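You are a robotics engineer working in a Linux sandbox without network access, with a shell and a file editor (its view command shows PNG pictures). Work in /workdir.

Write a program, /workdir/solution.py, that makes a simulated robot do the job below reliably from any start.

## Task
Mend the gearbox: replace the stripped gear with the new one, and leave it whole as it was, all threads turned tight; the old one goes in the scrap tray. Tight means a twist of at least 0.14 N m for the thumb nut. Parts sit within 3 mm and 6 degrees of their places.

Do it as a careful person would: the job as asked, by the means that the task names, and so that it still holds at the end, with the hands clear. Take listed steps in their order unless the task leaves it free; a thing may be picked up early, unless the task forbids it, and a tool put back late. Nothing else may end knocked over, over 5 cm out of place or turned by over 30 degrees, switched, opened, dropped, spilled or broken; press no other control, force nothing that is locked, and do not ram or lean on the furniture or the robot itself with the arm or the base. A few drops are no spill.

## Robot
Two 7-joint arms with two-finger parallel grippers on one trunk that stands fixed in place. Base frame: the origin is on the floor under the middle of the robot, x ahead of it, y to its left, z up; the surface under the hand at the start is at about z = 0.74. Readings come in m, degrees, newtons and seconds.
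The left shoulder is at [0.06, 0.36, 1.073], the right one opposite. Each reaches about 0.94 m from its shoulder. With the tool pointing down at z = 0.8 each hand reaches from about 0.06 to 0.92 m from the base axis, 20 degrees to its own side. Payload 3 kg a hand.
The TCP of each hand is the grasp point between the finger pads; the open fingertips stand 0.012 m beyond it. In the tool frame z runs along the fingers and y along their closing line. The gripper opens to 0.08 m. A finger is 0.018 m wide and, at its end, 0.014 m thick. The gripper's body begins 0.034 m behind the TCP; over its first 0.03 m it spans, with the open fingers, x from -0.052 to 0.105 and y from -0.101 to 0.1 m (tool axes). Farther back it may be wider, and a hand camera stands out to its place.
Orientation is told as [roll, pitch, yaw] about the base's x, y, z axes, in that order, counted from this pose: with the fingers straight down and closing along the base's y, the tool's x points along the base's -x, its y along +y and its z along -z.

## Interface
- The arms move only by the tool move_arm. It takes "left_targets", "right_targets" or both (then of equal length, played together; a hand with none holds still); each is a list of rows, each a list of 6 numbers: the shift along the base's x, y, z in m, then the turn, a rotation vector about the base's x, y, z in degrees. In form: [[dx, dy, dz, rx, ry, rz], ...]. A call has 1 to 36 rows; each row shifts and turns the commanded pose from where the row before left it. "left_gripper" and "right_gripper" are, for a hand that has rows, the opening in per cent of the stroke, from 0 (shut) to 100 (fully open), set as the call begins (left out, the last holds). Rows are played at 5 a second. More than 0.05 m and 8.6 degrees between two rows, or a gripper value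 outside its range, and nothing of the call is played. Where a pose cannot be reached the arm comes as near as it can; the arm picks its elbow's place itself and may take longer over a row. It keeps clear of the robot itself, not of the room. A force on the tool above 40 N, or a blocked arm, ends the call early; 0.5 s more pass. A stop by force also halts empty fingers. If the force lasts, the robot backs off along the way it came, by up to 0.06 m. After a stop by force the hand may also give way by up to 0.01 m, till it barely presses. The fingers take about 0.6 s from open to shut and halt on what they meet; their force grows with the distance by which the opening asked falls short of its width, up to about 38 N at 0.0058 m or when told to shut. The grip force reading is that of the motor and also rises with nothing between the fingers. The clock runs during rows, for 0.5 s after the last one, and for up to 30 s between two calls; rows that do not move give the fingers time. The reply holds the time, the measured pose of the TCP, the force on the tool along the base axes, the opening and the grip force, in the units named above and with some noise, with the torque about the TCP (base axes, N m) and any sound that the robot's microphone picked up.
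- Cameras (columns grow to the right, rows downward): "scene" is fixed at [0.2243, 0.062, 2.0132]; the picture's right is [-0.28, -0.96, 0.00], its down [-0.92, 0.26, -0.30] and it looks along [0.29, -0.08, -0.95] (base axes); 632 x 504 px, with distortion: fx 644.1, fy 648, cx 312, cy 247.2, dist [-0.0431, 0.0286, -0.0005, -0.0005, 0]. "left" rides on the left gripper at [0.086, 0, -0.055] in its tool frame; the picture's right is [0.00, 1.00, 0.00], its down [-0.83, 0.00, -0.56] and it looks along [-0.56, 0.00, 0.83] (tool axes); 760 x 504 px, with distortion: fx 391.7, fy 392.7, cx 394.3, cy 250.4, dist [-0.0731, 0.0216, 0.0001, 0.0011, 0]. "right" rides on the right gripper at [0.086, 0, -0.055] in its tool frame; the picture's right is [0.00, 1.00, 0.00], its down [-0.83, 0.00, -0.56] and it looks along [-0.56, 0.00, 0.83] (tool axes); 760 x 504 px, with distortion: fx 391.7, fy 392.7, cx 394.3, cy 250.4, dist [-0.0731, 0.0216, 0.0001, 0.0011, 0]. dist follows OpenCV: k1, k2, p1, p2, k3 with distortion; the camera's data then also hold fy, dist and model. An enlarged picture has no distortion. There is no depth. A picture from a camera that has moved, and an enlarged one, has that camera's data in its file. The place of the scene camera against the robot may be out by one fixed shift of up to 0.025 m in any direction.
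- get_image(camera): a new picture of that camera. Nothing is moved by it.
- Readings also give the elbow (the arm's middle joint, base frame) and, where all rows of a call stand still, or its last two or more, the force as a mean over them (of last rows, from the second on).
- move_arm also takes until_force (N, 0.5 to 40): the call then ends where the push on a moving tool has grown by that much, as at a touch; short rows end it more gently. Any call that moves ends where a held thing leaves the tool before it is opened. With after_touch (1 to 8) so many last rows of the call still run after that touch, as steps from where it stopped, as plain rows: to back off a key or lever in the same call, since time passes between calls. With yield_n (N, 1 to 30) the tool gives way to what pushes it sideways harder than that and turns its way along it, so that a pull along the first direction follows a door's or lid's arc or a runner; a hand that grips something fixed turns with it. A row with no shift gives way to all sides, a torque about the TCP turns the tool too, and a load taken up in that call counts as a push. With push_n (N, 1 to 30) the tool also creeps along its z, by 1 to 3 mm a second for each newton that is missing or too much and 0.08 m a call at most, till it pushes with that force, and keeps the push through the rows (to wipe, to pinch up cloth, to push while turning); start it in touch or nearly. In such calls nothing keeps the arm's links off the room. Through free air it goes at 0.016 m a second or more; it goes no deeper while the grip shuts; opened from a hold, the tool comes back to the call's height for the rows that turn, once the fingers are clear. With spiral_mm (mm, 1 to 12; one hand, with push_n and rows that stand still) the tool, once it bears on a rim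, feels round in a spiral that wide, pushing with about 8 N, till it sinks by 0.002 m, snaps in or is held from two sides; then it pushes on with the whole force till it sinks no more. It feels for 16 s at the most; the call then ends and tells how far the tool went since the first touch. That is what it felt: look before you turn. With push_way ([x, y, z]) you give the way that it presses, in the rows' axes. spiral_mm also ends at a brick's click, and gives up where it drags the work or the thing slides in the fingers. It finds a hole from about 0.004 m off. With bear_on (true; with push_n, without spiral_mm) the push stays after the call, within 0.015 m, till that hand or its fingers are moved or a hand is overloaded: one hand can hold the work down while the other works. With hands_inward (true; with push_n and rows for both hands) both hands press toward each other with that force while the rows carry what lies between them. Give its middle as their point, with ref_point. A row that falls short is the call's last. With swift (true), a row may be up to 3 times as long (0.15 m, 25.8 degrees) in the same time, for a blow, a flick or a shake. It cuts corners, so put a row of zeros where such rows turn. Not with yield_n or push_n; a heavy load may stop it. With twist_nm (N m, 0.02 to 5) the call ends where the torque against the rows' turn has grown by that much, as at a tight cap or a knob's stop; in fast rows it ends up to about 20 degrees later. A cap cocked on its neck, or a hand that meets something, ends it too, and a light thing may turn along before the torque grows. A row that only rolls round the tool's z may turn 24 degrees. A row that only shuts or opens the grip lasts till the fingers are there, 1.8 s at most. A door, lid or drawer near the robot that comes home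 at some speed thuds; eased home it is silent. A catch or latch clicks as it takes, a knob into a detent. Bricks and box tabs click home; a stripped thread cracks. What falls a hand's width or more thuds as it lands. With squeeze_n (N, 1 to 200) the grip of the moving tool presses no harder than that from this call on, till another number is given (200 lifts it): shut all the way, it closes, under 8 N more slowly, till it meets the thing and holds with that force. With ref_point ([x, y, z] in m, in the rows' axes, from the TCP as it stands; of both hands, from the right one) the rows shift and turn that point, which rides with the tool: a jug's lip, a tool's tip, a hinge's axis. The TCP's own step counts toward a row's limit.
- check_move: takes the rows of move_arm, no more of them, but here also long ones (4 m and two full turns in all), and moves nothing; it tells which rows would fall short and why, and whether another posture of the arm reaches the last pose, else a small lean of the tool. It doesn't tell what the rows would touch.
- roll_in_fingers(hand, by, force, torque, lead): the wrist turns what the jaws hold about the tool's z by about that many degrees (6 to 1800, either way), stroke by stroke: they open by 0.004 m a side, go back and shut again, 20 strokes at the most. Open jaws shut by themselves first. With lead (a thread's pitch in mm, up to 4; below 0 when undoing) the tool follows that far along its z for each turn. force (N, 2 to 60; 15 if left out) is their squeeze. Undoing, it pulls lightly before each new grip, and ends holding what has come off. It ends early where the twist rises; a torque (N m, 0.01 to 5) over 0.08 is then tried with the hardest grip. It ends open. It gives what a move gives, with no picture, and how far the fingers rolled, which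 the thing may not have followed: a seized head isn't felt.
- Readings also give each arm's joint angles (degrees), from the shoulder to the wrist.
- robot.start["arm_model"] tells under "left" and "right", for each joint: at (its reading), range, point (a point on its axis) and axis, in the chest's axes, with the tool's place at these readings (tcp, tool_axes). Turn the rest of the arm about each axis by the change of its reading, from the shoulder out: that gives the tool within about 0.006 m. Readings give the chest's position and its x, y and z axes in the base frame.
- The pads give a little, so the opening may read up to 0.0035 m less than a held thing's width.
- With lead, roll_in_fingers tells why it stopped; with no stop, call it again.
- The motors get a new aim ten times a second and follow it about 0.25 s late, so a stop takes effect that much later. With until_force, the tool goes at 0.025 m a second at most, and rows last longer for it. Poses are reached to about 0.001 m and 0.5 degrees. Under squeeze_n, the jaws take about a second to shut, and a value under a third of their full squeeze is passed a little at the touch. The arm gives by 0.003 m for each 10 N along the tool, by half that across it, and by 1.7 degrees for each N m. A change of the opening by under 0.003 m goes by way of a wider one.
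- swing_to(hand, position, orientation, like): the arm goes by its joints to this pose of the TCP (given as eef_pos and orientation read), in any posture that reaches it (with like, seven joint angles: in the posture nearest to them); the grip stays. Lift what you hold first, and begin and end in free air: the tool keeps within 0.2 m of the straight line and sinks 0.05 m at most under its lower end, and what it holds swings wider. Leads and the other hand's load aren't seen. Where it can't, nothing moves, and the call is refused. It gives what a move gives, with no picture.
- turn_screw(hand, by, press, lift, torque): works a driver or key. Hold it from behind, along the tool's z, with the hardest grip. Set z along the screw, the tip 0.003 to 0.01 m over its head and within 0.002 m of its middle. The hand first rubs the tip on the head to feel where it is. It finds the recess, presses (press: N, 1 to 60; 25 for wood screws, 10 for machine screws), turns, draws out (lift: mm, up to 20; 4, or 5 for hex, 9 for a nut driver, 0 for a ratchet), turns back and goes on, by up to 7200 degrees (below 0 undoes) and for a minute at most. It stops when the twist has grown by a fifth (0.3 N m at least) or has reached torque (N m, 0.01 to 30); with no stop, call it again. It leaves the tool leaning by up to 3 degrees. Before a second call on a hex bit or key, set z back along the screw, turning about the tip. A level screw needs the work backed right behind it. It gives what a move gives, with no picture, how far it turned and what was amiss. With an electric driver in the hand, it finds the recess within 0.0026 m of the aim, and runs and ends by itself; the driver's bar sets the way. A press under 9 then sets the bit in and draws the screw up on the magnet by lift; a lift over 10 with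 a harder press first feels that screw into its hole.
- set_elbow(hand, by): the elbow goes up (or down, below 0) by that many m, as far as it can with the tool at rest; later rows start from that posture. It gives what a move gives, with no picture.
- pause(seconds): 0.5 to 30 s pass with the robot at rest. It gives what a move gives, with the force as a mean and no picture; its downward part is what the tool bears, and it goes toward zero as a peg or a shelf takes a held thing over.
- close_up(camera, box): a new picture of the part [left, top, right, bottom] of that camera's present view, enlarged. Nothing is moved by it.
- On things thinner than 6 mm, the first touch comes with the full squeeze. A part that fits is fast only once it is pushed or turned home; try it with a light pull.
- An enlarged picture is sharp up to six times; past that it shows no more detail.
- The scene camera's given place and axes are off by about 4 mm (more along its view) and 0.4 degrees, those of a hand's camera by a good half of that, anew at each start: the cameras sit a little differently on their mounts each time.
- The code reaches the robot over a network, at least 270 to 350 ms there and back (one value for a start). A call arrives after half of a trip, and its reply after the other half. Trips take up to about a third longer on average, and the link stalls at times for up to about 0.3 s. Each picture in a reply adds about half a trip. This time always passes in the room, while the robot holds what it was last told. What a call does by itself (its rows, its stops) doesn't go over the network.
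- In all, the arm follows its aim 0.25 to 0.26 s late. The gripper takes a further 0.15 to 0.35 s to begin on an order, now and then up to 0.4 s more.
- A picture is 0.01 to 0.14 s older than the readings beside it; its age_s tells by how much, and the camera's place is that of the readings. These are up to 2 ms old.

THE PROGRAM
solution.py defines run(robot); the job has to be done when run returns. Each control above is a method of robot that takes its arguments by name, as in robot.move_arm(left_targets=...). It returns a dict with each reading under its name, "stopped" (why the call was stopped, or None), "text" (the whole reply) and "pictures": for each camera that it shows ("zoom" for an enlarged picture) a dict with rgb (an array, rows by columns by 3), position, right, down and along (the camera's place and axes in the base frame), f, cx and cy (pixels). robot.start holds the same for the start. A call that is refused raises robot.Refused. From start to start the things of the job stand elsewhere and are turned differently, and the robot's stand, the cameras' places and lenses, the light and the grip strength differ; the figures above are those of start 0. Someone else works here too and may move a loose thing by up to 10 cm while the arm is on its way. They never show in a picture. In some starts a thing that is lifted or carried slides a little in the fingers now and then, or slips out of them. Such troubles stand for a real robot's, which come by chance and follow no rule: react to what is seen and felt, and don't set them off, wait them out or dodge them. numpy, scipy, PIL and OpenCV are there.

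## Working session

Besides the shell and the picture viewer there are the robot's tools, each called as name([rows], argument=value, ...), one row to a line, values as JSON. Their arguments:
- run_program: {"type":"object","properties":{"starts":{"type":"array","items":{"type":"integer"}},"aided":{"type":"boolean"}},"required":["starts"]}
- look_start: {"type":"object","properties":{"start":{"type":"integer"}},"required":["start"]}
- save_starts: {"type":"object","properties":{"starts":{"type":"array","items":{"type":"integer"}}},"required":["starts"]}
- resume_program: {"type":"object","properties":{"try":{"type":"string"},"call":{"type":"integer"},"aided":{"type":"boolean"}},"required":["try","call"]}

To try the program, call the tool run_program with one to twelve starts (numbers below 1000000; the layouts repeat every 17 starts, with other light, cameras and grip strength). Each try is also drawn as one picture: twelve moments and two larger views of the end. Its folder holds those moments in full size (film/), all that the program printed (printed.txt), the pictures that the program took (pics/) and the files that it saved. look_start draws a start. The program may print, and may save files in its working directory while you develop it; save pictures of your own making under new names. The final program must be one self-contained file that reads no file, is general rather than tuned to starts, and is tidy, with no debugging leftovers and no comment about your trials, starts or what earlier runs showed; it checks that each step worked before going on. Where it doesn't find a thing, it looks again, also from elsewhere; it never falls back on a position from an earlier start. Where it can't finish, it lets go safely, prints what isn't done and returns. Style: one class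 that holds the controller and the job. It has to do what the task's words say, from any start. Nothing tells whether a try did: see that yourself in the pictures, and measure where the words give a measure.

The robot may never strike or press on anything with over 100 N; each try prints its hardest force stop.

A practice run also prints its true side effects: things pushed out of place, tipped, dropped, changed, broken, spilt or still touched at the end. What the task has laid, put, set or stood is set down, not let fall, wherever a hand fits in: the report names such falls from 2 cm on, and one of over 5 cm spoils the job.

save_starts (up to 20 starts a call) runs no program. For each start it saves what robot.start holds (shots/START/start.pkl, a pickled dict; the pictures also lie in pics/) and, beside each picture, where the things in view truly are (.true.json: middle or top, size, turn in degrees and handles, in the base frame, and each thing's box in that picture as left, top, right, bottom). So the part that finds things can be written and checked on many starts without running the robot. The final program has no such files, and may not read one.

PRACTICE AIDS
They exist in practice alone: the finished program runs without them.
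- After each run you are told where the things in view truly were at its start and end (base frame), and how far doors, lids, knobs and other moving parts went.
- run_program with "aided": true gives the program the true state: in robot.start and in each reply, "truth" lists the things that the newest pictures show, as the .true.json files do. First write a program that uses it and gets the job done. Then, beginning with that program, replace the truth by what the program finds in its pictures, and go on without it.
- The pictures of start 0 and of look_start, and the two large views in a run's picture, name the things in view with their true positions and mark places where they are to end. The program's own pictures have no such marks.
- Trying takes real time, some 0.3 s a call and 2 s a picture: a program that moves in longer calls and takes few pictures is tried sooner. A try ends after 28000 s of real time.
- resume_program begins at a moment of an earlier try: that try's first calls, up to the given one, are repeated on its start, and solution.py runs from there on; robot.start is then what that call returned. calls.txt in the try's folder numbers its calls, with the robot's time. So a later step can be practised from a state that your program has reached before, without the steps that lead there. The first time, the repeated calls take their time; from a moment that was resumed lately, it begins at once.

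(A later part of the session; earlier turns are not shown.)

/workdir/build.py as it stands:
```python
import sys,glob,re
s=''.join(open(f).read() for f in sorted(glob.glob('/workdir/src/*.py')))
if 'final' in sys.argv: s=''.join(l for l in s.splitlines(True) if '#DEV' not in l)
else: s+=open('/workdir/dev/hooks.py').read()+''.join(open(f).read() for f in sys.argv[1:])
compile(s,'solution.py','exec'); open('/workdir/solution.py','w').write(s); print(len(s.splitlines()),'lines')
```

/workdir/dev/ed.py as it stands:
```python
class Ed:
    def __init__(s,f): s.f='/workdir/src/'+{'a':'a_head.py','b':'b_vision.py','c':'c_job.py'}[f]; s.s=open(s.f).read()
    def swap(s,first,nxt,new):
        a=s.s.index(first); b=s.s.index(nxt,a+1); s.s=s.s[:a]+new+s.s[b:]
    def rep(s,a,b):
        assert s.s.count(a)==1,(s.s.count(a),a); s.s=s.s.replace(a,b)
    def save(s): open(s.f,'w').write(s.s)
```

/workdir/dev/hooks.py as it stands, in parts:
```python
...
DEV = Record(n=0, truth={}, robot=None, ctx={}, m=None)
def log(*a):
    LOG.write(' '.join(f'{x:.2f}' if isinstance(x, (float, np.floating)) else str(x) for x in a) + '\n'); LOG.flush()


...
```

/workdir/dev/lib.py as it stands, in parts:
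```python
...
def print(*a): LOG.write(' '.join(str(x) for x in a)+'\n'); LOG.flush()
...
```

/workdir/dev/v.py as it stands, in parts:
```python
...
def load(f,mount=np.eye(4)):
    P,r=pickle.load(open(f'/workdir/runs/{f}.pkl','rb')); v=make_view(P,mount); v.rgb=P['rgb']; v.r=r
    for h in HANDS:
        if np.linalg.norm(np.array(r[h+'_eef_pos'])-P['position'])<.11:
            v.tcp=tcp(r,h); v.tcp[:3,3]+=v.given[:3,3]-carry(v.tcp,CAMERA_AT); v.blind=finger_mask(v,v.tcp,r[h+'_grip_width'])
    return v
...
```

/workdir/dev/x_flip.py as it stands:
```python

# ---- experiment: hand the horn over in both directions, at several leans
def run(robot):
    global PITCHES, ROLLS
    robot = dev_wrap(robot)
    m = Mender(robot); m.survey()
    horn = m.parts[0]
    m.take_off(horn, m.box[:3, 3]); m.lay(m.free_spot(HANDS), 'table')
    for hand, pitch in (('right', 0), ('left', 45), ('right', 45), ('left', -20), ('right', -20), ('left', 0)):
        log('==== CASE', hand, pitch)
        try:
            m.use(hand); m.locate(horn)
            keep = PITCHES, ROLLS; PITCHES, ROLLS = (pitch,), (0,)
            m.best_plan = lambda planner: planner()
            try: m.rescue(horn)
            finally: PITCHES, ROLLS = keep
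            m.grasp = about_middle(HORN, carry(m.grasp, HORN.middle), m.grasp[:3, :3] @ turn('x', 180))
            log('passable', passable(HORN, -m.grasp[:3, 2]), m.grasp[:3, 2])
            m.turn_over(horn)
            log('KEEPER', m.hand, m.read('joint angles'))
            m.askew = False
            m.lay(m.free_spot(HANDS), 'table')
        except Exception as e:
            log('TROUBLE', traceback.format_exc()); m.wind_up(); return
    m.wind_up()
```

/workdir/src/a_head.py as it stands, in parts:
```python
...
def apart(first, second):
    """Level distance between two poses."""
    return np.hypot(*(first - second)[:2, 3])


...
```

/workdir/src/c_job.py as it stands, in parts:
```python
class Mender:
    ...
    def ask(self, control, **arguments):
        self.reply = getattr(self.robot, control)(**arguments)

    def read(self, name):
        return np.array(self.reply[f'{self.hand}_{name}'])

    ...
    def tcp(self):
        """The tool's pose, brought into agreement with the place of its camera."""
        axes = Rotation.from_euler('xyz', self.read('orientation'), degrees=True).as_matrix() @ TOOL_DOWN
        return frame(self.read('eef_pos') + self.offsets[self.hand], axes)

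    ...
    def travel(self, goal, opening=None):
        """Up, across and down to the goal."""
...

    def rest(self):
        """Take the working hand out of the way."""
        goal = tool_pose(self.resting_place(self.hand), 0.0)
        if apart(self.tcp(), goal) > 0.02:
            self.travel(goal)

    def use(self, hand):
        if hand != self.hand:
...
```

run_program(starts=[12,10,16], aided=true)

```text
start 12: the program ran to its end; ended at 498 s after 187 calls; force stops 0; side effects: none; picture: runs/026_start12/film.png
truly, at the start (base frame, m): new gear middle [0.58, -0.104, 0.749], turned 70.0 degrees; blue gear middle [0.675, -0.101, 0.792], turned -103.0 degrees; output gear middle [0.668, -0.133, 0.81], turned -103.0 degrees; red bridge middle [0.675, -0.101, 0.81], turned -103.0 degrees; thumb nut middle [0.695, -0.011, 0.822], turned -103.0 degrees; thumb nut middle [0.655, -0.191, 0.822], turned -103.0 degrees; round horn middle [0.668, -0.133, 0.826], turned -103.0 degrees; stripped gear middle [0.682, -0.069, 0.781], turned -103.0 degrees; scrap tray top [0.64, 0.071, 0.744], turned -118.0 degrees; motor driver module middle [0.62, 0.305, 0.76], turned -13.0 degrees; lithium cell middle [0.555, -0.475, 0.778], turned -103.0 degrees; lithium cell middle [0.516, -0.466, 0.778], turned -103.0 degrees; red fuse middle [0.68, 0.292, 0.758], turned -13.0 degrees; lithium cell middle [0.477, -0.457, 0.778], turned -103.0 degrees; radio module middle [0.632, 0.358, 0.761], turned -103.0 degrees; lithium cell middle [0.544, -0.521, 0.778], turned -103.0 degrees
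truly, at the end (base frame, m): new gear middle [0.58, -0.104, 0.749], turned 70.0 degrees; blue gear middle [0.675, -0.101, 0.792], turned -103.0 degrees; output gear middle [0.668, -0.133, 0.81], turned -103.0 degrees; red bridge middle [0.675, -0.101, 0.81], turned -103.0 degrees; thumb nut middle [0.695, -0.011, 0.822], turned -103.0 degrees; thumb nut middle [0.655, -0.191, 0.822], turned -103.0 degrees; round horn middle [0.498, -0.096, 0.746], turned 175.0 degrees; stripped gear middle [0.682, -0.069, 0.781], turned -103.0 degrees; scrap tray top [0.64, 0.071, 0.744], turned -118.0 degrees; lithium cell middle [0.427, -0.495, 0.778], turned -103.0 degrees; lithium cell middle [0.466, -0.504, 0.778], turned -103.0 degrees; lithium cell middle [0.505, -0.513, 0.778], turned -103.0 degrees; lithium cell middle [0.438, -0.448, 0.778], turned -103.0 degrees; lithium cell middle [0.477, -0.457, 0.778], turned -103.0 degrees; lithium cell middle [0.516, -0.466, 0.778], turned -103.0 degrees; lithium cell middle [0.544, -0.521, 0.778], turned -103.0 degrees

start 10: the program ran to its end; ended at 423 s after 152 calls; force stops 0; side effects: none; picture: runs/026_start10/film.png
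truly, at the start (base frame, m): new gear middle [0.631, -0.252, 0.749], turned -132.0 degrees; spacer sleeve middle [0.732, -0.068, 0.796], turned -103.0 degrees; blue gear middle [0.725, -0.101, 0.792], turned -103.0 degrees; output gear middle [0.718, -0.133, 0.81], turned -103.0 degrees; red bridge middle [0.725, -0.101, 0.81], turned -103.0 degrees; thumb nut middle [0.745, -0.011, 0.822], turned -103.0 degrees; thumb nut middle [0.705, -0.19, 0.822], turned -103.0 degrees; round horn middle [0.718, -0.133, 0.826], turned -103.0 degrees; stripped gear middle [0.732, -0.068, 0.781], turned -103.0 degrees; scrap tray top [0.769, 0.083, 0.744], turned -2.0 degrees; lithium cell middle [0.488, -0.448, 0.778], turned -103.0 degrees; motor driver module middle [0.67, 0.305, 0.76], turned -13.0 degrees; scrap tray middle [0.769, 0.083, 0.751], turned -2.0 degrees; lithium cell middle [0.527, -0.457, 0.778], turned -103.0 degrees; lithium cell middle [0.477, -0.495, 0.778], turned -103.0 degrees; lithium cell middle [0.566, -0.466, 0.778], turned -103.0 degrees
truly, at the end (base frame, m): new gear middle [0.631, -0.252, 0.749], turned -132.0 degrees; spacer sleeve middle [0.732, -0.068, 0.796], turned -103.0 degrees; blue gear middle [0.725, -0.101, 0.792], turned -103.0 degrees; output gear middle [0.718, -0.133, 0.81], turned -103.0 degrees; red bridge middle [0.725, -0.101, 0.81], turned -103.0 degrees; thumb nut middle [0.745, -0.011, 0.822], turned -103.0 degrees; thumb nut middle [0.705, -0.19, 0.822], turned -103.0 degrees; round horn middle [0.606, -0.153, 0.746], turned 31.0 degrees; stripped gear middle [0.732, -0.068, 0.781], turned -103.0 degrees; scrap tray top [0.769, 0.083, 0.744], turned -2.0 degrees; lithium cell middle [0.477, -0.495, 0.778], turned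 -103.0 degrees; lithium cell middle [0.516, -0.504, 0.778], turned -103.0 degrees; lithium cell middle [0.488, -0.448, 0.778], turned -103.0 degrees; lithium cell middle [0.527, -0.457, 0.778], turned -103.0 degrees; lithium cell middle [0.555, -0.512, 0.778], turned -103.0 degrees; lithium cell middle [0.566, -0.466, 0.778], turned -103.0 degrees

start 16: the program ran to its end; ended at 562 s after 214 calls; force stops 0; side effects: none; picture: runs/026_start16/film.png
truly, at the start (base frame, m): new gear middle [0.611, -0.114, 0.749], turned 119.0 degrees; spacer sleeve middle [0.732, 0.032, 0.796], turned -103.0 degrees; blue gear middle [0.725, -0.001, 0.792], turned -103.0 degrees; output gear middle [0.718, -0.033, 0.81], turned -103.0 degrees; red bridge middle [0.725, -0.001, 0.81], turned -103.0 degrees; thumb nut middle [0.745, 0.089, 0.822], turned -103.0 degrees; thumb nut middle [0.705, -0.09, 0.822], turned -103.0 degrees; round horn middle [0.718, -0.033, 0.826], turned -103.0 degrees; stripped gear middle [0.732, 0.032, 0.781], turned -103.0 degrees; scrap tray top [0.657, 0.199, 0.744], turned -103.0 degrees; lithium cell middle [0.605, -0.374, 0.778], turned -103.0 degrees; lithium cell middle [0.566, -0.366, 0.778], turned -103.0 degrees; lithium cell middle [0.527, -0.357, 0.778], turned -103.0 degrees; lithium cell middle [0.594, -0.421, 0.778], turned -103.0 degrees; lithium cell middle [0.555, -0.412, 0.778], turned -103.0 degrees; lithium cell middle [0.488, -0.348, 0.778], turned -103.0 degrees
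truly, at the end (base frame, m): new gear middle [0.611, -0.114, 0.749], turned 119.0 degrees; spacer sleeve middle [0.732, 0.032, 0.796], turned -103.0 degrees; blue gear middle [0.725, -0.001, 0.792], turned -103.0 degrees; output gear middle [0.718, -0.033, 0.81], turned -103.0 degrees; red bridge middle [0.725, -0.001, 0.81], turned -103.0 degrees; thumb nut middle [0.745, 0.089, 0.822], turned -103.0 degrees; thumb nut middle [0.705, -0.09, 0.822], turned -103.0 degrees; round horn middle [0.615, -0.02, 0.746], turned 153.0 degrees; stripped gear middle [0.732, 0.032, 0.781], turned -103.0 degrees; scrap tray top [0.657, 0.199, 0.744], turned -103.0 degrees; pack lid middle [0.447, -0.574, 0.749], turned -103.0 degrees; lithium cell middle [0.477, -0.395, 0.778], turned -103.0 degrees; lithium cell middle [0.516, -0.404, 0.778], turned -103.0 degrees; orange frame middle [0.535, -0.593, 0.749], turned -103.0 degrees; lithium cell middle [0.555, -0.412, 0.778], turned -103.0 degrees; lithium cell middle [0.488, -0.348, 0.778], turned -103.0 degrees
```

```bash
cd /workdir; grep -n 'CASE\|KEEPER\|handover\|TROUBLE\|^touch\|passable\|Error' runs/026*/log.txt | cut -c1-190; cat runs/026*/printed.txt
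```

```text
runs/026_start10/log.txt:21:touch 1.00 [ 0.5  0.5 -0.2]
runs/026_start10/log.txt:44:touch 0.05 [-0.5  0.7  0.1]
runs/026_start10/log.txt:63:==== CASE right 0
runs/026_start10/log.txt:80:passable True [-0.  0.  1.]
runs/026_start10/log.txt:86:handover miss [-0.07 -0.41  0.28]
runs/026_start10/log.txt:94:KEEPER left [  5.7   8.7  11.3 123.6  -1.9  47.8 -72.2]
runs/026_start10/log.txt:102:==== CASE left 45
runs/026_start10/log.txt:117:passable True [-0.71 -0.    0.7 ]
runs/026_start10/log.txt:123:handover miss [-0.   -0.59  1.44]
runs/026_start10/log.txt:131:KEEPER right [  6.5   8.5  10.3 123.9  -2.2  47.5 -71.9]
runs/026_start10/log.txt:139:==== CASE right 45
runs/026_start10/log.txt:154:passable True [-0.71  0.    0.7 ]
runs/026_start10/log.txt:160:handover miss [ 0.04  0.08 -0.34]
runs/026_start10/log.txt:168:KEEPER left [ 40.9   9.4 -24.6 123.4   5.2  48.3 -76.6]
runs/026_start10/log.txt:176:==== CASE left -20
runs/026_start10/log.txt:191:passable True [ 0.35 -0.    0.94]
runs/026_start10/log.txt:197:handover miss [-0.23 -0.01 -0.6 ]
runs/026_start10/log.txt:205:KEEPER right [ 40.5   9.5 -24.3 123.3   5.   47.9 -76.9]
runs/026_start10/log.txt:209:TROUBLE Traceback (most recent call last):
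runs/026_start10/log.txt:222:    raise RuntimeError(f'the {part.name} slipped out of the fingers')
runs/026_start10/log.txt:223:RuntimeError: the horn slipped out of the fingers
runs/026_start12/log.txt:21:touch -0.10 [0.  0.3 0. ]
runs/026_start12/log.txt:45:touch 0.72 [0.2 0.3 0.3]
runs/026_start12/log.txt:72:==== CASE right 0
runs/026_start12/log.txt:87:passable True [0. 0. 1.]
runs/026_start12/log.txt:93:handover miss [ 0.47  0.59 -0.7 ]
runs/026_start12/log.txt:101:KEEPER left [ -1.    1.3  19.2 132.9  -0.4  46.1 -71.7]
runs/026_start12/log.txt:109:==== CASE left 45
runs/026_start12/log.txt:124:passable True [-0.71 -0.    0.71]
runs/026_start12/log.txt:131:handover miss [1.28 1.05 0.81]
runs/026_start12/log.txt:140:KEEPER right [ -1.7   1.7  19.7 132.8  -0.7  45.6 -71.4]
runs/026_start12/log.txt:148:==== CASE right 45
runs/026_start12/log.txt:163:passable True [-0.71 -0.    0.7 ]
runs/026_start12/log.txt:169:handover miss [-0.39  0.01  0.35]
runs/026_start12/log.txt:177:KEEPER left [ 35.3   1.3 -17.1 133.1   0.7  45.6 -72.2]
runs/026_start12/log.txt:185:==== CASE left -20
runs/026_start12/log.txt:200:passable True [0.34 0.   0.94]
runs/026_start12/log.txt:206:handover miss [0.48 0.42 0.67]
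runs/026_start12/log.txt:215:KEEPER right [ 30.    1.3 -12.  133.2   1.   45.7 -72.9]
runs/026_start12/log.txt:223:==== CASE right -20
runs/026_start12/log.txt:238:passable True [ 0.34 -0.    0.94]
runs/026_start12/log.txt:244:handover miss [0.33 0.23 1.19]
runs/026_start12/log.txt:253:KEEPER left [ 120.    -5.2 -101.5  133.2   -7.2   45.8  -66.4]
runs/026_start12/log.txt:257:TROUBLE Traceback (most recent call last):
runs/026_start12/log.txt:268:    raise RuntimeError(f'the {self.hand} hand did not arrive ({stopped or "out of reach"})')
runs/026_start12/log.txt:269:RuntimeError: the left hand did not arrive (out of reach)
runs/026_start16/log.txt:23:touch 0.10 [ 0.  -0.9  0.4]
runs/026_start16/log.txt:48:touch 0.10 [-0.1  0.2  0.9]
runs/026_start16/log.txt:73:==== CASE right 0
runs/026_start16/log.txt:88:passable True [0.01 0.   1.  ]
runs/026_start16/log.txt:97:handover miss [ 1.45  1.35 -1.63]
runs/026_start16/log.txt:105:KEEPER left [ -0.3   5.2  17.9 128.   -2.2  47.  -70.7]
runs/026_start16/log.txt:113:==== CASE left 45
runs/026_start16/log.txt:128:passable True [-0.7   0.    0.71]
runs/026_start16/log.txt:134:handover miss [ 0.88 -0.48  1.77]
runs/026_start16/log.txt:142:KEEPER right [  8.    5.3   9.2 128.   -1.1  46.7 -72.1]
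runs/026_start16/log.txt:150:==== CASE right 45
runs/026_start16/log.txt:165:passable True [-0.71 -0.    0.7 ]
runs/026_start16/log.txt:171:handover miss [ 1.44  1.17 -1.2 ]
runs/026_start16/log.txt:180:KEEPER left [ 33.9   5.7 -16.8 127.9   2.6  46.6 -74.7]
runs/026_start16/log.txt:188:==== CASE left -20
runs/026_start16/log.txt:203:passable True [ 0.35 -0.    0.94]
runs/026_start16/log.txt:209:handover miss [ 1.   -0.11 -0.49]
runs/026_start16/log.txt:218:KEEPER right [ 45.7   6.1 -28.7 128.1   4.   46.4 -75.5]
runs/026_start16/log.txt:226:==== CASE right -20
runs/026_start16/log.txt:241:passable True [ 0.34 -0.    0.94]
runs/026_start16/log.txt:247:handover miss [-0.85 -0.5   0.92]
runs/026_start16/log.txt:255:KEEPER left [ 134.3  -11.7 -115.9  127.5  -13.9   48.3  -62.7]
runs/026_start16/log.txt:263:==== CASE left 0
runs/026_start16/log.txt:278:passable True [ 0. -0.  1.]
runs/026_start16/log.txt:284:handover miss [-1.49  0.3   0.79]
runs/026_start16/log.txt:292:KEEPER right [ 133.6  -12.2 -115.4  127.5  -14.7   48.   -62.3]
```

```bash
cd /workdir; sed -n 236,258p runs/026_start12/log.txt | cut -c1-220; sed -n 203,210p runs/026_start10/log.txt | cut -c1-260; head -c 1500 runs/026_start12/calls.txt; grep -n 'swing_to\|set_elbow' runs/*/calls.txt | head
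```

```text
  167 434.3 r1 gripper=0 squeeze=30 [ 111.  -100.3   14.2] y57.4 j-110 F[ 1  1 -1] T-0.03 w32.8 g29 
  168 442.2 r35 until=15 [ 110.9 -100.6  172.3] y57.5 j-73 F[0 0 0] T0.0 w33.1 g28 
passable True [ 0.34 -0.    0.94]
  169 444.7 r8  [ -20.5 -139.2  228.1] y0.0 j30 F[0 1 0] T0.01 w33.1 g28 
  170 448.1 r12  [ -69.2 -149.4  231.2] y-20.0 j-68 F[ 0  0 -1] T-0.07 w33.1 g28 
  171 451.1 l11 gripper=59.1 squeeze=200 [-264.8 -194.1  232.4] y-90.2 j-52 F[1 1 0] T-0.01 w46.7 g0 
  172 455.0 l15  [-114.5 -159.7  231.4] y57.0 j-105 F[ 0  0 -1] T0.0 w46.7 g0 
  173 458.1 l11 until=3 [ -83.9 -150.8  231.6] y51.4 j-114 F[1 0 0] T-0.03 w46.7 g0 
handover miss [0.33 0.23 1.19]
  174 459.5 l0 seconds=0.5 [ -84.1 -150.8  231.6] y48.5 j-114 F[0 0 0] T-0.02 w46.7 g0 
  175 look ['turn_over'] offset [ 0.5  -0.47 -0.76]
  176 461.7 l1 gripper=0 squeeze=30 [ -84.4 -150.5  231.5] y46.8 j-114 F[0 0 0] T0.0 w33.3 g28 
  177 463.0 r1 gripper=58.9 squeeze=200 [ -69.9 -149.7  231.4] y-20.1 j-68 F[0 0 0] T-0.01 w47.0 g0 
  178 466.7 l14  [-264.9 -194.   231.5] y-89.9 j-66 F[-1  1  0] T0.01 w33.2 g29 
  179 470.0 r12  [ -20.1 -138.   231.2] y-0.3 j30 F[0 0 0] T-0.02 w47.0 g0 
  180 474.0 r15  [ 485.8 -155.4  285. ] y0.0 j-7 F[ 0 -1 -1] T0.03 w47.0 g0 
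  181 475.1 r1  [ 483.7 -151.7  282.9] y0.0 j-7 F[0 1 0] T0.02 w47.0 g0 
KEEPER left [ 120.    -5.2 -101.5  133.2   -7.2   45.8  -66.4]
roomiest horn 41.59 41.59 lean 0.00 spin 34.46
convey [-265,-194,54] [-230,-186,54] [-190,-183,54] [-150,-181,54] [-110,-181,54] [-70,-181,54] [-30,-181,54] [10,-181,54] [50,-161,54] [90,-121,54] [110,-101,54]
  182 483.1 l25  [  34.9 -173.9   53.4] y-124.2 j-38 F[0 0 0] T0.03 w33.2 g29  left hand out of reach, approached as far as the arm can: row 22 (row 22: joint 1, 2 at its end (1 is at the shoulder); short by 0.018 m and 
TROUBLE Traceback (most recent call last):
  File "solution.py", line 1984, in run
  147 403.6 l12  [-119.6 -160.9  230. ] y0.0 j18 F[0 0 1] T-0.04 w47.5 g0 
  148 407.5 l15  [-559.1 -436.9  283.4] y-0.2 j3 F[-1  0  0] T0.0 w47.5 g0 
KEEPER right [ 40.5   9.5 -24.3 123.3   5.   47.9 -76.9]
roomiest horn 34.14 34.14 lean 0.00 spin 47.61
convey [125,-104,61] [85,-105,61] [40,-100,54] [40,-100,54]
  149 414.6 r18  [  44.2 -102.1   54.6] y20.0 j-18 F[0 0 0] T-0.04 w12.8 g0 row 18 (right hand): the held thing left the tool; the commanded pose is now the measured one
TROUBLE Traceback (most recent call last):
  File "solution.py", line 1984, in run
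1 2.3 s move_arm
2 3.9 s move_arm
3 5.3 s pause
4 5.7 s get_image
5 9.3 s move_arm
6 10.7 s pause
7 11.0 s get_image
8 13.4 s move_arm
9 14.7 s pause
10 15.1 s get_image
11 18.4 s move_arm
12 19.8 s pause
13 20.2 s get_image
14 23.4 s move_arm
15 24.8 s pause
16 25.1 s get_image
17 31.2 s move_arm
18 32.3 s move_arm
19 36.6 s move_arm
20 37.9 s move_arm
21 43.5 s move_arm
22 45.3 s move_arm
23 47.9 s move_arm
24 49.2 s pause
25 49.7 s get_image
26 52.5 s move_arm
27 53.9 s pause
28 54.2 s get_image
29 55.9 s move_arm
30 57.3 s pause
31 57.7 s get_image
32 61.0 s move_arm
33 62.4 s pause
34 62.7 s get_image
35 66.0 s move_arm
36 67.3 s pause
37 67.7 s get_image
38 73.9 s move_arm
39 74.9 s move_arm
40 78.8 s move_arm
41 80.1 s move_arm
42 88.5 s move_arm
43 89.9 s pause
44 90.2 s get_image
45 91.8 s move_arm
46 93.8 s move_arm
47 95.1 s move_arm
48 96.4 s move_arm
49 97.7 s move_arm
50 99.4 s move_arm
51 101.1 s move_arm
52 106.3 s move_arm
53 111.6 s move_arm
54 113.0 s move_arm
55 115.1 s move_arm
56 116.1 s move_arm
57 118.0 s move_arm
58 119.4 s pause
59 119.8 s get_image
60 121.7 s move_arm
61 127.4 s move_arm
62 128.5 s move_arm
63 130.7 s move_arm
64 132.6 s move_arm
65 140.5 s move_arm
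66 142.8 s move_arm
67 146.0 s move_arm
68 149.2 s move_arm
69 153.0 s move_arm
70 155.9 s move_arm
71 157.3 s pause
72 157.6 s get_image
73 159.6 s move_arm
74 160.8 s move_arm
75 164.7 s move_arm
76 167.7 s move_arm
77 172.3 s move_arm
78 180.8 s move_arm
79 185.3 s move_arm
80 186.8 s
```

```bash
cd /workdir; python - <<'E'
import pickle,glob
s=pickle.load(open(glob.glob('shots/0/start.pkl')[0],'rb'))
print(s['arm_model']['left']['range'], s['arm_model']['right']['range'])
for f in sorted(glob.glob('shots/*/start.pkl'))[:20]:
    s=pickle.load(open(f,'rb')); print(f, s['left_joint angles'], s['right_joint angles'])
E
```

```text
[[-164.0, 164.0], [-99.0, 99.0], [-164.0, 164.0], [6.0, 174.0], [-164.0, 164.0], [-33.0, 179.0], [-209.0, 119.0]] [[-164.0, 164.0], [-99.0, 99.0], [-164.0, 164.0], [6.0, 174.0], [-164.0, 164.0], [-33.0, 179.0], [-209.0, 119.0]]
shots/0/start.pkl [8.5, -16.0, 7.9, 129.4, 2.4, 66.5, 15.2] [5.9, 5.3, 4.0, 120.2, -0.5, 54.5, 10.2]
shots/1/start.pkl [20.0, 5.2, 4.8, 116.7, -0.5, 58.1, 25.1] [0.7, -5.4, 0.5, 133.3, 0.1, 52.1, 1.1]
shots/10/start.pkl [21.3, 2.8, 6.7, 120.3, -0.4, 56.9, 28.2] [-0.1, -28.4, 3.7, 140.4, 1.9, 67.9, 2.4]
shots/11/start.pkl [8.2, 1.9, 5.2, 119.1, -0.2, 59.0, 13.5] [5.8, 3.2, 3.6, 109.2, -0.2, 67.5, 9.4]
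shots/12/start.pkl [12.3, -0.2, 4.8, 117.7, 0.0, 62.5, 17.1] [-1.0, -8.1, -1.0, 122.5, -0.1, 65.5, -1.9]
shots/13/start.pkl [5.3, -6.2, 4.2, 118.9, 0.5, 67.3, 9.3] [17.6, -2.7, 4.5, 130.9, 0.3, 51.8, 21.9]
shots/14/start.pkl [13.7, -8.2, 5.0, 127.3, 0.8, 60.9, 18.3] [5.5, 4.5, 2.4, 108.6, -0.2, 66.9, 8.0]
shots/15/start.pkl [20.9, -2.7, 4.9, 119.1, 0.3, 63.6, 25.6] [6.0, -13.2, 6.4, 125.5, 1.6, 67.6, 11.7]
shots/16/start.pkl [7.1, -23.7, 8.6, 145.9, 4.1, 57.6, 12.8] [5.5, 2.0, 0.1, 114.0, 0.0, 64.0, 5.5]
shots/2/start.pkl [18.2, -4.8, 4.9, 119.1, 0.4, 65.7, 22.9] [5.7, -3.4, 3.1, 124.6, 0.2, 58.8, 8.6]
shots/3/start.pkl [3.1, -7.1, 3.4, 128.5, 0.5, 58.6, 6.2] [18.9, -7.4, 5.8, 132.1, 0.9, 55.3, 24.1]
shots/4/start.pkl [18.0, 8.1, 5.0, 104.5, -0.8, 67.3, 23.2] [-0.7, -13.8, 4.5, 130.7, 1.2, 63.0, 3.1]
shots/5/start.pkl [21.7, 2.9, 5.6, 109.4, -0.3, 67.7, 27.4] [0.1, -13.8, 0.0, 130.5, 0.0, 63.3, 0.2]
shots/6/start.pkl [5.0, 4.5, 2.6, 117.6, -0.2, 57.8, 7.7] [9.9, -15.8, 8.1, 130.6, 2.4, 65.1, 16.7]
shots/7/start.pkl [13.7, -1.0, 5.9, 128.6, 0.1, 52.4, 19.5] [-2.5, -4.1, 0.4, 125.4, 0.0, 58.7, -2.1]
shots/8/start.pkl [7.6, -14.1, 5.3, 128.7, 1.4, 65.3, 12.2] [5.2, 1.4, 0.7, 117.3, 0.0, 61.3, 5.9]
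shots/9/start.pkl [11.3, 6.7, 4.8, 104.4, -0.6, 68.9, 16.2] [5.2, 3.5, -2.1, 120.2, 0.1, 56.4, 3.1]
```

```bash
cd /workdir; python - <<'E'
exec(open('/workdir/dev/ed.py').read())
e=Ed('c')
e.rep("""    def rest(self):
""",'''    def unwind(self):
        """In free air: if the shoulder's joints have wound up against each other, take up the first posture again."""
        like = self.robot.start[f'{self.hand}_joint angles']
        log('posture', self.hand, self.read('joint angles'))  #DEV
        if abs(self.read('joint angles')[2] - like[2]) > 25:
            with suppress(self.robot.Refused):
                self.ask('swing_to', hand=self.hand, position=self.read('eef_pos').tolist(),
                         orientation=self.read('orientation').tolist(), like=list(like))
                log('unwound', self.hand, self.read('joint angles'))  #DEV

    def rest(self):
''')
e.rep("""        if apart(self.tcp(), goal) > 0.02:
            self.travel(goal)
""","""        if apart(self.tcp(), goal) > 0.02:
            self.travel(goal)
            self.unwind()
""")
e.rep("""        finally:
            self.hand, self.held = keeper, part
""","""        finally:
            self.hand, self.held = keeper, part
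        self.unwind()
""")
e.save()
E
python build.py dev/x_flip.py
```

```text
1999 lines
```

run_program(starts=[12,3], aided=true)

```text
start 12: the program ran to its end; ended at 560 s after 211 calls; force stops 0; side effects: none; picture: runs/027_start12/film.png
truly, at the start (base frame, m): new gear middle [0.58, -0.104, 0.749], turned 70.0 degrees; blue gear middle [0.675, -0.101, 0.792], turned -103.0 degrees; output gear middle [0.668, -0.133, 0.81], turned -103.0 degrees; red bridge middle [0.675, -0.101, 0.81], turned -103.0 degrees; thumb nut middle [0.695, -0.011, 0.822], turned -103.0 degrees; thumb nut middle [0.655, -0.191, 0.822], turned -103.0 degrees; round horn middle [0.668, -0.133, 0.826], turned -103.0 degrees; stripped gear middle [0.682, -0.069, 0.781], turned -103.0 degrees; scrap tray top [0.64, 0.071, 0.744], turned -118.0 degrees; motor driver module middle [0.62, 0.305, 0.76], turned -13.0 degrees; lithium cell middle [0.555, -0.475, 0.778], turned -103.0 degrees; lithium cell middle [0.516, -0.466, 0.778], turned -103.0 degrees; red fuse middle [0.68, 0.292, 0.758], turned -13.0 degrees; lithium cell middle [0.477, -0.457, 0.778], turned -103.0 degrees; radio module middle [0.632, 0.358, 0.761], turned -103.0 degrees; lithium cell middle [0.544, -0.521, 0.778], turned -103.0 degrees
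truly, at the end (base frame, m): new gear middle [0.58, -0.104, 0.749], turned 70.0 degrees; blue gear middle [0.675, -0.101, 0.792], turned -103.0 degrees; output gear middle [0.668, -0.133, 0.81], turned -103.0 degrees; red bridge middle [0.675, -0.101, 0.81], turned -103.0 degrees; thumb nut middle [0.695, -0.011, 0.822], turned -103.0 degrees; thumb nut middle [0.655, -0.191, 0.822], turned -103.0 degrees; round horn middle [0.552, -0.181, 0.746], turned 14.0 degrees; stripped gear middle [0.682, -0.069, 0.781], turned -103.0 degrees; scrap tray top [0.64, 0.071, 0.744], turned -118.0 degrees; lithium cell middle [0.427, -0.495, 0.778], turned -103.0 degrees; lithium cell middle [0.466, -0.504, 0.778], turned -103.0 degrees; lithium cell middle [0.505, -0.513, 0.778], turned -103.0 degrees; lithium cell middle [0.438, -0.448, 0.778], turned -103.0 degrees; lithium cell middle [0.477, -0.457, 0.778], turned -103.0 degrees; lithium cell middle [0.516, -0.466, 0.778], turned -103.0 degrees; lithium cell middle [0.544, -0.521, 0.778], turned -103.0 degrees

start 3: the program ran to its end; ended at 601 s after 217 calls; force stops 0; side effects: none; picture: runs/027_start3/film.png
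truly, at the start (base frame, m): new gear middle [0.628, -0.137, 0.749], turned -129.0 degrees; spacer sleeve middle [0.782, 0.082, 0.796], turned -103.0 degrees; blue gear middle [0.775, 0.049, 0.792], turned -103.0 degrees; output gear middle [0.768, 0.017, 0.81], turned -103.0 degrees; red bridge middle [0.775, 0.049, 0.81], turned -103.0 degrees; thumb nut middle [0.795, 0.139, 0.822], turned -103.0 degrees; thumb nut middle [0.755, -0.04, 0.822], turned -103.0 degrees; round horn middle [0.768, 0.017, 0.826], turned -103.0 degrees; stripped gear middle [0.782, 0.082, 0.781], turned -103.0 degrees; scrap tray top [0.669, 0.057, 0.744], turned 116.0 degrees; lithium cell middle [0.538, -0.298, 0.778], turned -103.0 degrees; lithium cell middle [0.577, -0.307, 0.778], turned -103.0 degrees; lithium cell middle [0.527, -0.345, 0.778], turned -103.0 degrees; lithium cell middle [0.616, -0.316, 0.778], turned -103.0 degrees; lithium cell middle [0.566, -0.354, 0.778], turned -103.0 degrees; lithium cell middle [0.655, -0.324, 0.778], turned -103.0 degrees
truly, at the end (base frame, m): new gear middle [0.628, -0.137, 0.749], turned -129.0 degrees; blue gear middle [0.775, 0.049, 0.792], turned -103.0 degrees; output gear middle [0.768, 0.017, 0.81], turned -103.0 degrees; red bridge middle [0.775, 0.049, 0.81], turned -103.0 degrees; thumb nut middle [0.795, 0.139, 0.822], turned -103.0 degrees; thumb nut middle [0.755, -0.04, 0.822], turned -103.0 degrees; round horn middle [0.601, -0.043, 0.746], turned 41.0 degrees; stripped gear middle [0.782, 0.082, 0.781], turned -103.0 degrees; scrap tray top [0.669, 0.057, 0.744], turned 116.0 degrees; pack lid middle [0.497, -0.524, 0.749], turned -103.0 degrees; orange frame middle [0.585, -0.543, 0.749], turned -103.0 degrees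; lithium cell middle [0.527, -0.345, 0.778], turned -103.0 degrees; lithium cell middle [0.566, -0.354, 0.778], turned -103.0 degrees; lithium cell middle [0.605, -0.362, 0.778], turned -103.0 degrees; lithium cell middle [0.538, -0.298, 0.778], turned -103.0 degrees; lithium cell middle [0.644, -0.371, 0.778], turned -103.0 degrees
```

```bash
cd /workdir; grep -n 'CASE\|KEEPER\|handover\|TROUBLE\|^touch\|posture\|unwound\|Error\|REFUSED' runs/027*/log.txt | cut -c1-150; grep -B1 unwound runs/027*/log.txt | cut -c1-200; cat runs/027*/printed.txt
```

```text
runs/027_start12/log.txt:2:posture right [-11.7 -22.3 -14.7 148.8  -6.7  53.  -21.3]
runs/027_start12/log.txt:23:touch 0.08 [-0.5  0.1  0.8]
runs/027_start12/log.txt:27:posture left [-31.1 -22.1   4.5 148.9   2.4  53.1 -28.1]
runs/027_start12/log.txt:47:touch -0.31 [ 0.2 -0.3 -0.8]
runs/027_start12/log.txt:74:==== CASE right 0
runs/027_start12/log.txt:95:handover miss [ 0.08  0.14 -1.11]
runs/027_start12/log.txt:103:posture right [-29.8 -22.2   3.  149.4   1.6  52.7 -28.1]
runs/027_start12/log.txt:104:posture left [ -1.9   1.3  20.2 133.3  -0.4  45.2 -71.4]
runs/027_start12/log.txt:105:KEEPER left [ -1.9   1.3  20.2 133.3  -0.4  45.2 -71.4]
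runs/027_start12/log.txt:113:==== CASE left 45
runs/027_start12/log.txt:134:handover miss [0.44 0.07 0.81]
runs/027_start12/log.txt:142:posture left [  3.9 -25.  -30.2 148.8 -15.   54.  -15.1]
runs/027_start12/log.txt:144:unwound left [  3.8 -25.  -30.1 148.8 -15.2  54.  -14.8]
runs/027_start12/log.txt:145:posture right [  0.2   1.7  18.2 133.   -1.   45.4 -70.9]
runs/027_start12/log.txt:146:KEEPER right [  0.2   1.7  18.2 133.   -1.   45.4 -70.9]
runs/027_start12/log.txt:154:==== CASE right 45
runs/027_start12/log.txt:175:handover miss [-0.45 -0.02 -0.39]
runs/027_start12/log.txt:183:posture right [ -0.1 -24.  -26.1 148.6 -12.9  53.7 -16.6]
runs/027_start12/log.txt:185:unwound right [-26.2 -21.7  -0.4 148.9  -0.4  52.5 -26.2]
runs/027_start12/log.txt:186:posture left [ 35.2   1.3 -17.  132.9   0.3  45.9 -71.9]
runs/027_start12/log.txt:187:KEEPER left [ 35.2   1.3 -17.  132.9   0.3  45.9 -71.9]
runs/027_start12/log.txt:195:==== CASE left -20
runs/027_start12/log.txt:216:handover miss [ 0.39 -0.27  0.95]
runs/027_start12/log.txt:224:posture left [ 34.4 -40.8 -57.5 146.3 -37.7  64.3   3.3]
runs/027_start12/log.txt:226:unwound left [  3.1 -25.  -29.2 148.4 -14.5  54.7 -15. ]
runs/027_start12/log.txt:227:posture right [  4.8   1.5  13.4 133.   -0.5  45.7 -71.5]
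runs/027_start12/log.txt:228:KEEPER right [  4.8   1.5  13.4 133.   -0.5  45.7 -71.5]
runs/027_start12/log.txt:236:==== CASE right -20
runs/027_start12/log.txt:257:handover miss [ 1.03 -1.43  0.72]
runs/027_start12/log.txt:265:posture right [ -7.5 -22.9 -18.9 148.7  -8.9  53.5 -19.7]
runs/027_start12/log.txt:266:posture left [ 34.3   1.  -16.2 133.3   0.1  45.8 -72. ]
runs/027_start12/log.txt:267:KEEPER left [ 34.3   1.  -16.2 133.3   0.1  45.8 -72. ]
runs/027_start12/log.txt:275:==== CASE left 0
runs/027_start12/log.txt:296:handover miss [ 1.08  0.19 -0.1 ]
runs/027_start12/log.txt:304:posture left [ 26.2 -35.2 -51.2 147.7 -30.9  59.9  -2.9]
runs/027_start12/log.txt:306:unwound left [  3.  -25.6 -29.3 149.1 -14.9  54.2 -15.7]
runs/027_start12/log.txt:307:posture right [ 20.9   1.6  -2.9 132.7   0.5  46.  -72.2]
runs/027_start12/log.txt:308:KEEPER right [ 20.9   1.6  -2.9 132.7   0.5  46.  -72.2]
runs/027_start12/log.txt:317:posture right [  7.5 -25.6 -33.5 148.3 -17.3  54.7 -13.3]
runs/027_start12/log.txt:319:unwound right [-26.6 -21.5  -0.1 148.8  -0.2  52.6 -26.7]
runs/027_start3/log.txt:2:posture right [ -3.2 -23.8 -23.1 148.7 -11.1  53.9 -18.1]
runs/027_start3/log.txt:4:unwound right [  6.1 -25.8 -32.1 148.5 -16.4  54.9 -13.7]
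runs/027_start3/log.txt:24:touch -0.32 [ 0.2 -0.2  0.8]
runs/027_start3/log.txt:28:posture left [-24.8 -21.9  -1.5 148.9  -0.9  52.8 -25.8]
runs/027_start3/log.txt:48:touch 0.54 [-0.2 -0.6  0.1]
runs/027_start3/log.txt:52:posture right [-21.5 -22.4  -4.9 149.5  -2.7  52.8 -24.1]
runs/027_start3/log.txt:78:==== CASE right 0
runs/027_start3/log.txt:80:posture left [-19.7 -22.1  -7.1 148.6  -3.2  53.1 -24.6]
runs/027_start3/log.txt:101:handover miss [-0.25 -1.24  0.59]
runs/027_start3/log.txt:109:posture right [ -6.6 -22.9 -19.9 148.6  -9.4  53.7 -19.1]
runs/027_start3/log.txt:111:unwound right [  6.1 -25.4 -32.2 148.3 -16.4  55.  -13.6]
runs/027_start3/log.txt:112:posture left [  5.7  11.3  10.8 119.6  -2.6  49.2 -71.7]
runs/027_start3/log.txt:113:KEEPER left [  5.7  11.3  10.8 119.6  -2.6  49.2 -71.7]
runs/027_start3/log.txt:121:==== CASE left 45
runs/027_start3/log.txt:142:handover miss [ 0.17 -0.43 -0.72]
runs/027_start3/log.txt:150:posture left [  7.5 -25.8 -33.7 148.1 -16.5  55.1 -13.9]
runs/027_start3/log.txt:152:unwound left [ -6.3 -23.  -20.2 148.4  -9.2  53.8 -19.5]
runs/027_start3/log.txt:153:posture right [ 35.9  11.4 -20.2 120.4   5.1  48.9 -77.3]
runs/027_start3/log.txt:155:unwound right [-52.5  33.8  74.8 118.4 -39.1  58.3 -47.7]
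runs/027_start3/log.txt:156:KEEPER right [-52.5  33.8  74.8 118.4 -39.1  58.3 -47.7]
runs/027_start3/log.txt:164:==== CASE right 45
runs/027_start3/log.txt:185:handover miss [-0.39 -0.72  0.43]
runs/027_start3/log.txt:193:posture right [-49.3 -23.4  22.5 148.5  10.8  54.  -34.9]
runs/027_start3/log.txt:194:posture left [ 19.9  11.1  -4.  119.9   0.9  49.1 -74.3]
runs/027_start3/log.txt:195:KEEPER left [ 19.9  11.1  -4.  119.9   0.9  49.1 -74.3]
runs/027_start3/log.txt:203:==== CASE left -20
runs/027_start3/log.txt:224:handover miss [ 0.39 -0.71 -0.35]
runs/027_start3/log.txt:232:posture left [ 16.2 -29.4 -41.5 148.2 -22.9  56.7  -8.4]
runs/027_start3/log.txt:234:unwound left [ -6.8 -23.5 -19.3 148.9  -9.5  53.6 -19.1]
runs/027_start3/log.txt:235:posture right [-22.5  13.9  40.  120.4 -11.8  49.3 -65.3]
runs/027_start3/log.txt:237:unwound right [-52.3  33.7  74.5 118.4 -39.2  58.  -47.5]
runs/027_start3/log.txt:238:KEEPER right [-52.3  33.7  74.5 118.4 -39.2  58.  -47.5]
runs/027_start3/log.txt:246:==== CASE right -20
runs/027_start3/log.txt:268:handover miss [ 1.03 -0.17  0.2 ]
runs/027_start3/log.txt:276:posture right [ -9.6 -23.  -16.6 149.3  -8.2  53.  -19.9]
runs/027_start3/log.txt:277:posture left [ 19.9  11.   -3.7 120.1   1.2  48.9 -74.5]
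runs/027_start3/log.txt:278:KEEPER left [ 19.9  11.   -3.7 120.1   1.2  48.9 -74.5]
runs/027_start3/log.txt:286:==== CASE left 0
runs/027_start3/log.txt:307:handover miss [ 0.5  -0.11  0.77]
runs/027_start3/log.txt:315:posture left [ 17.9 -29.5 -43.4 147.8 -23.7  57.   -8. ]
runs/027_start3/log.txt:317:unwound left [ -6.3 -23.2 -20.2 148.6  -9.5  53.7 -19.2]
runs/027_start3/log.txt:318:posture right [ 15.7  10.9   0.4 120.5   0.1  48.5 -74.1]
runs/027_start3/log.txt:319:KEEPER right [ 15.7  10.9   0.4 120.5   0.1  48.5 -74.1]
runs/027_start3/log.txt:328:posture right [  1.  -24.1 -27.2 148.4 -13.4  54.  -16.2]
runs/027_start3/log.txt:330:unwound right [  6.3 -25.2 -32.2 148.2 -16.2  54.5 -13.9]
runs/027_start12/log.txt-  102 239.5 l0  [-569.7 -389.6  281.1] y0.0 j-15 F[0 1 0] T-0.03 w46.8 g0 
runs/027_start12/log.txt:unwound left [  3.8 -25.  -30.1 148.8 -15.2  54.  -14.8]
--
runs/027_start12/log.txt-  128 314.5 r0  [ 485.4 -149.8  283.2] y-0.1 j-26 F[0 0 0] T-0.01 w46.6 g0 
runs/027_start12/log.txt:unwound right [-26.2 -21.7  -0.4 148.9  -0.4  52.5 -26.2]
--
runs/027_start12/log.txt-  154 391.3 l0  [-569.1 -389.7  285. ] y0.2 j-15 F[0 0 0] T-0.03 w46.5 g0 
runs/027_start12/log.txt:unwound left [  3.1 -25.  -29.2 148.4 -14.5  54.7 -15. ]
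--
runs/027_start12/log.txt-  205 538.5 l0  [-568.6 -391.9  283.6] y-0.5 j-16 F[0 0 0] T0.02 w47.4 g0 
runs/027_start12/log.txt:unwound left [  3.  -25.6 -29.3 149.1 -14.9  54.2 -15.7]
--
runs/027_start12/log.txt-  211 559.4 r0  [ 485.8 -149.7  282.2] y0.1 j-27 F[0 0 0] T-0.01 w47.2 g0 
runs/027_start12/log.txt:unwound right [-26.6 -21.5  -0.1 148.8  -0.2  52.6 -26.7]
--
runs/027_start3/log.txt-  2 4.6 r0  [ 662.7 -221.4  284.9] y0.0 j-14 F[ 0  0 -1] T0.02 w80.0 g0 
runs/027_start3/log.txt:unwound right [  6.1 -25.8 -32.1 148.5 -16.4  54.9 -13.7]
--
runs/027_start3/log.txt-  80 190.1 r0  [ 653.7 -218.   283.1] y-0.3 j-14 F[0 0 0] T0.01 w46.5 g0 
runs/027_start3/log.txt:unwound right [  6.1 -25.4 -32.2 148.3 -16.4  55.  -13.6]
--
runs/027_start3/log.txt-  106 266.1 l0  [-402.  -452.8  284.1] y0.0 j-20 F[0 0 0] T-0.04 w46.5 g0 
runs/027_start3/log.txt:unwound left [ -6.3 -23.  -20.2 148.4  -9.2  53.8 -19.5]
--
runs/027_start3/log.txt-  107 269.9 r0  [ 280.4 -108.4  229.6] y90.1 j-48 F[0 1 1] T0.0 w32.6 g33 
runs/027_start3/log.txt:unwound right [-52.5  33.8  74.8 118.4 -39.1  58.3 -47.7]
--
runs/027_start3/log.txt-  158 425.7 l0  [-399.7 -454.   284.8] y0.0 j-19 F[-1  0 -1] T0.02 w46.5 g0 
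runs/027_start3/log.txt:unwound left [ -6.8 -23.5 -19.3 148.9  -9.5  53.6 -19.1]
--
runs/027_start3/log.txt-  159 427.8 r0  [ 279.7 -108.   228.9] y89.9 j-48 F[1 0 0] T0.01 w32.3 g33 
runs/027_start3/log.txt:unwound right [-52.3  33.7  74.5 118.4 -39.2  58.  -47.5]
--
runs/027_start3/log.txt-  211 580.5 l0  [-402.3 -453.2  284.5] y0.1 j-19 F[0 0 0] T0.04 w47.1 g0 
runs/027_start3/log.txt:unwound left [ -6.3 -23.2 -20.2 148.6  -9.5  53.7 -19.2]
--
runs/027_start3/log.txt-  217 600.9 r0  [ 652.8 -216.2  282.5] y0.1 j-14 F[1 0 1] T0.0 w46.9 g0 
runs/027_start3/log.txt:unwound right [  6.3 -25.2 -32.2 148.2 -16.2  54.5 -13.9]
```

```bash
cd /workdir; python - <<'E'
exec(open('/workdir/dev/ed.py').read())
e=Ed('c')
e.swap("    def unwind(self):","    def rest(self):",'''    def unwind(self):
        """In free air: if the first and third joints have wound up against each other, swing them back."""
        first, second, third, *others = self.read('joint angles').tolist()
        log('posture', self.hand, self.read('joint angles'))  #DEV
        if abs(third) > 30:
            with suppress(self.robot.Refused):
                self.ask('swing_to', hand=self.hand, position=self.read('eef_pos').tolist(),
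                         orientation=self.read('orientation').tolist(), like=[first + third, second, 0.0, *others])
                log('unwound', self.hand, self.read('joint angles'))  #DEV

''')
e.save()
E
python build.py dev/x_flip.py
```

```text
1999 lines
```

run_program(starts=[3,16], aided=true)

```text
start 3: the program ran to its end; ended at 580 s after 214 calls; force stops 0; side effects: none; picture: runs/028_start3/film.png
truly, at the start (base frame, m): new gear middle [0.628, -0.137, 0.749], turned -129.0 degrees; spacer sleeve middle [0.782, 0.082, 0.796], turned -103.0 degrees; blue gear middle [0.775, 0.049, 0.792], turned -103.0 degrees; output gear middle [0.768, 0.017, 0.81], turned -103.0 degrees; red bridge middle [0.775, 0.049, 0.81], turned -103.0 degrees; thumb nut middle [0.795, 0.139, 0.822], turned -103.0 degrees; thumb nut middle [0.755, -0.04, 0.822], turned -103.0 degrees; round horn middle [0.768, 0.017, 0.826], turned -103.0 degrees; stripped gear middle [0.782, 0.082, 0.781], turned -103.0 degrees; scrap tray top [0.669, 0.057, 0.744], turned 116.0 degrees; lithium cell middle [0.538, -0.298, 0.778], turned -103.0 degrees; lithium cell middle [0.577, -0.307, 0.778], turned -103.0 degrees; lithium cell middle [0.527, -0.345, 0.778], turned -103.0 degrees; lithium cell middle [0.616, -0.316, 0.778], turned -103.0 degrees; lithium cell middle [0.566, -0.354, 0.778], turned -103.0 degrees; lithium cell middle [0.655, -0.324, 0.778], turned -103.0 degrees
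truly, at the end (base frame, m): new gear middle [0.628, -0.137, 0.749], turned -129.0 degrees; blue gear middle [0.775, 0.049, 0.792], turned -103.0 degrees; output gear middle [0.768, 0.017, 0.81], turned -103.0 degrees; red bridge middle [0.775, 0.049, 0.81], turned -103.0 degrees; thumb nut middle [0.795, 0.139, 0.822], turned -103.0 degrees; thumb nut middle [0.755, -0.04, 0.822], turned -103.0 degrees; round horn middle [0.6, -0.045, 0.746], turned 2.0 degrees; stripped gear middle [0.782, 0.082, 0.781], turned -103.0 degrees; scrap tray top [0.669, 0.057, 0.744], turned 116.0 degrees; pack lid middle [0.497, -0.524, 0.749], turned -103.0 degrees; orange frame middle [0.585, -0.543, 0.749], turned -103.0 degrees; lithium cell middle [0.527, -0.345, 0.778], turned -103.0 degrees; lithium cell middle [0.566, -0.354, 0.778], turned -103.0 degrees; lithium cell middle [0.605, -0.362, 0.778], turned -103.0 degrees; lithium cell middle [0.538, -0.298, 0.778], turned -103.0 degrees; lithium cell middle [0.577, -0.307, 0.778], turned -103.0 degrees

start 16: the program ran to its end; ended at 599 s after 229 calls; force stops 0; side effects: none; picture: runs/028_start16/film.png
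truly, at the start (base frame, m): new gear middle [0.611, -0.114, 0.749], turned 119.0 degrees; spacer sleeve middle [0.732, 0.032, 0.796], turned -103.0 degrees; blue gear middle [0.725, -0.001, 0.792], turned -103.0 degrees; output gear middle [0.718, -0.033, 0.81], turned -103.0 degrees; red bridge middle [0.725, -0.001, 0.81], turned -103.0 degrees; thumb nut middle [0.745, 0.089, 0.822], turned -103.0 degrees; thumb nut middle [0.705, -0.09, 0.822], turned -103.0 degrees; round horn middle [0.718, -0.033, 0.826], turned -103.0 degrees; stripped gear middle [0.732, 0.032, 0.781], turned -103.0 degrees; scrap tray top [0.657, 0.199, 0.744], turned -103.0 degrees; lithium cell middle [0.605, -0.374, 0.778], turned -103.0 degrees; lithium cell middle [0.566, -0.366, 0.778], turned -103.0 degrees; lithium cell middle [0.527, -0.357, 0.778], turned -103.0 degrees; lithium cell middle [0.594, -0.421, 0.778], turned -103.0 degrees; lithium cell middle [0.555, -0.412, 0.778], turned -103.0 degrees; lithium cell middle [0.488, -0.348, 0.778], turned -103.0 degrees
truly, at the end (base frame, m): new gear middle [0.611, -0.114, 0.749], turned 119.0 degrees; spacer sleeve middle [0.732, 0.032, 0.796], turned -103.0 degrees; blue gear middle [0.725, -0.001, 0.792], turned -103.0 degrees; output gear middle [0.718, -0.033, 0.81], turned -103.0 degrees; red bridge middle [0.725, -0.001, 0.81], turned -103.0 degrees; thumb nut middle [0.745, 0.089, 0.822], turned -103.0 degrees; thumb nut middle [0.705, -0.09, 0.822], turned -103.0 degrees; round horn middle [0.616, -0.018, 0.746], turned 158.0 degrees; stripped gear middle [0.732, 0.032, 0.781], turned -103.0 degrees; scrap tray top [0.657, 0.199, 0.744], turned -103.0 degrees; pack lid middle [0.447, -0.574, 0.749], turned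 -103.0 degrees; lithium cell middle [0.477, -0.395, 0.778], turned -103.0 degrees; lithium cell middle [0.516, -0.404, 0.778], turned -103.0 degrees; orange frame middle [0.535, -0.593, 0.749], turned -103.0 degrees; lithium cell middle [0.555, -0.412, 0.778], turned -103.0 degrees; lithium cell middle [0.488, -0.348, 0.778], turned -103.0 degrees
```

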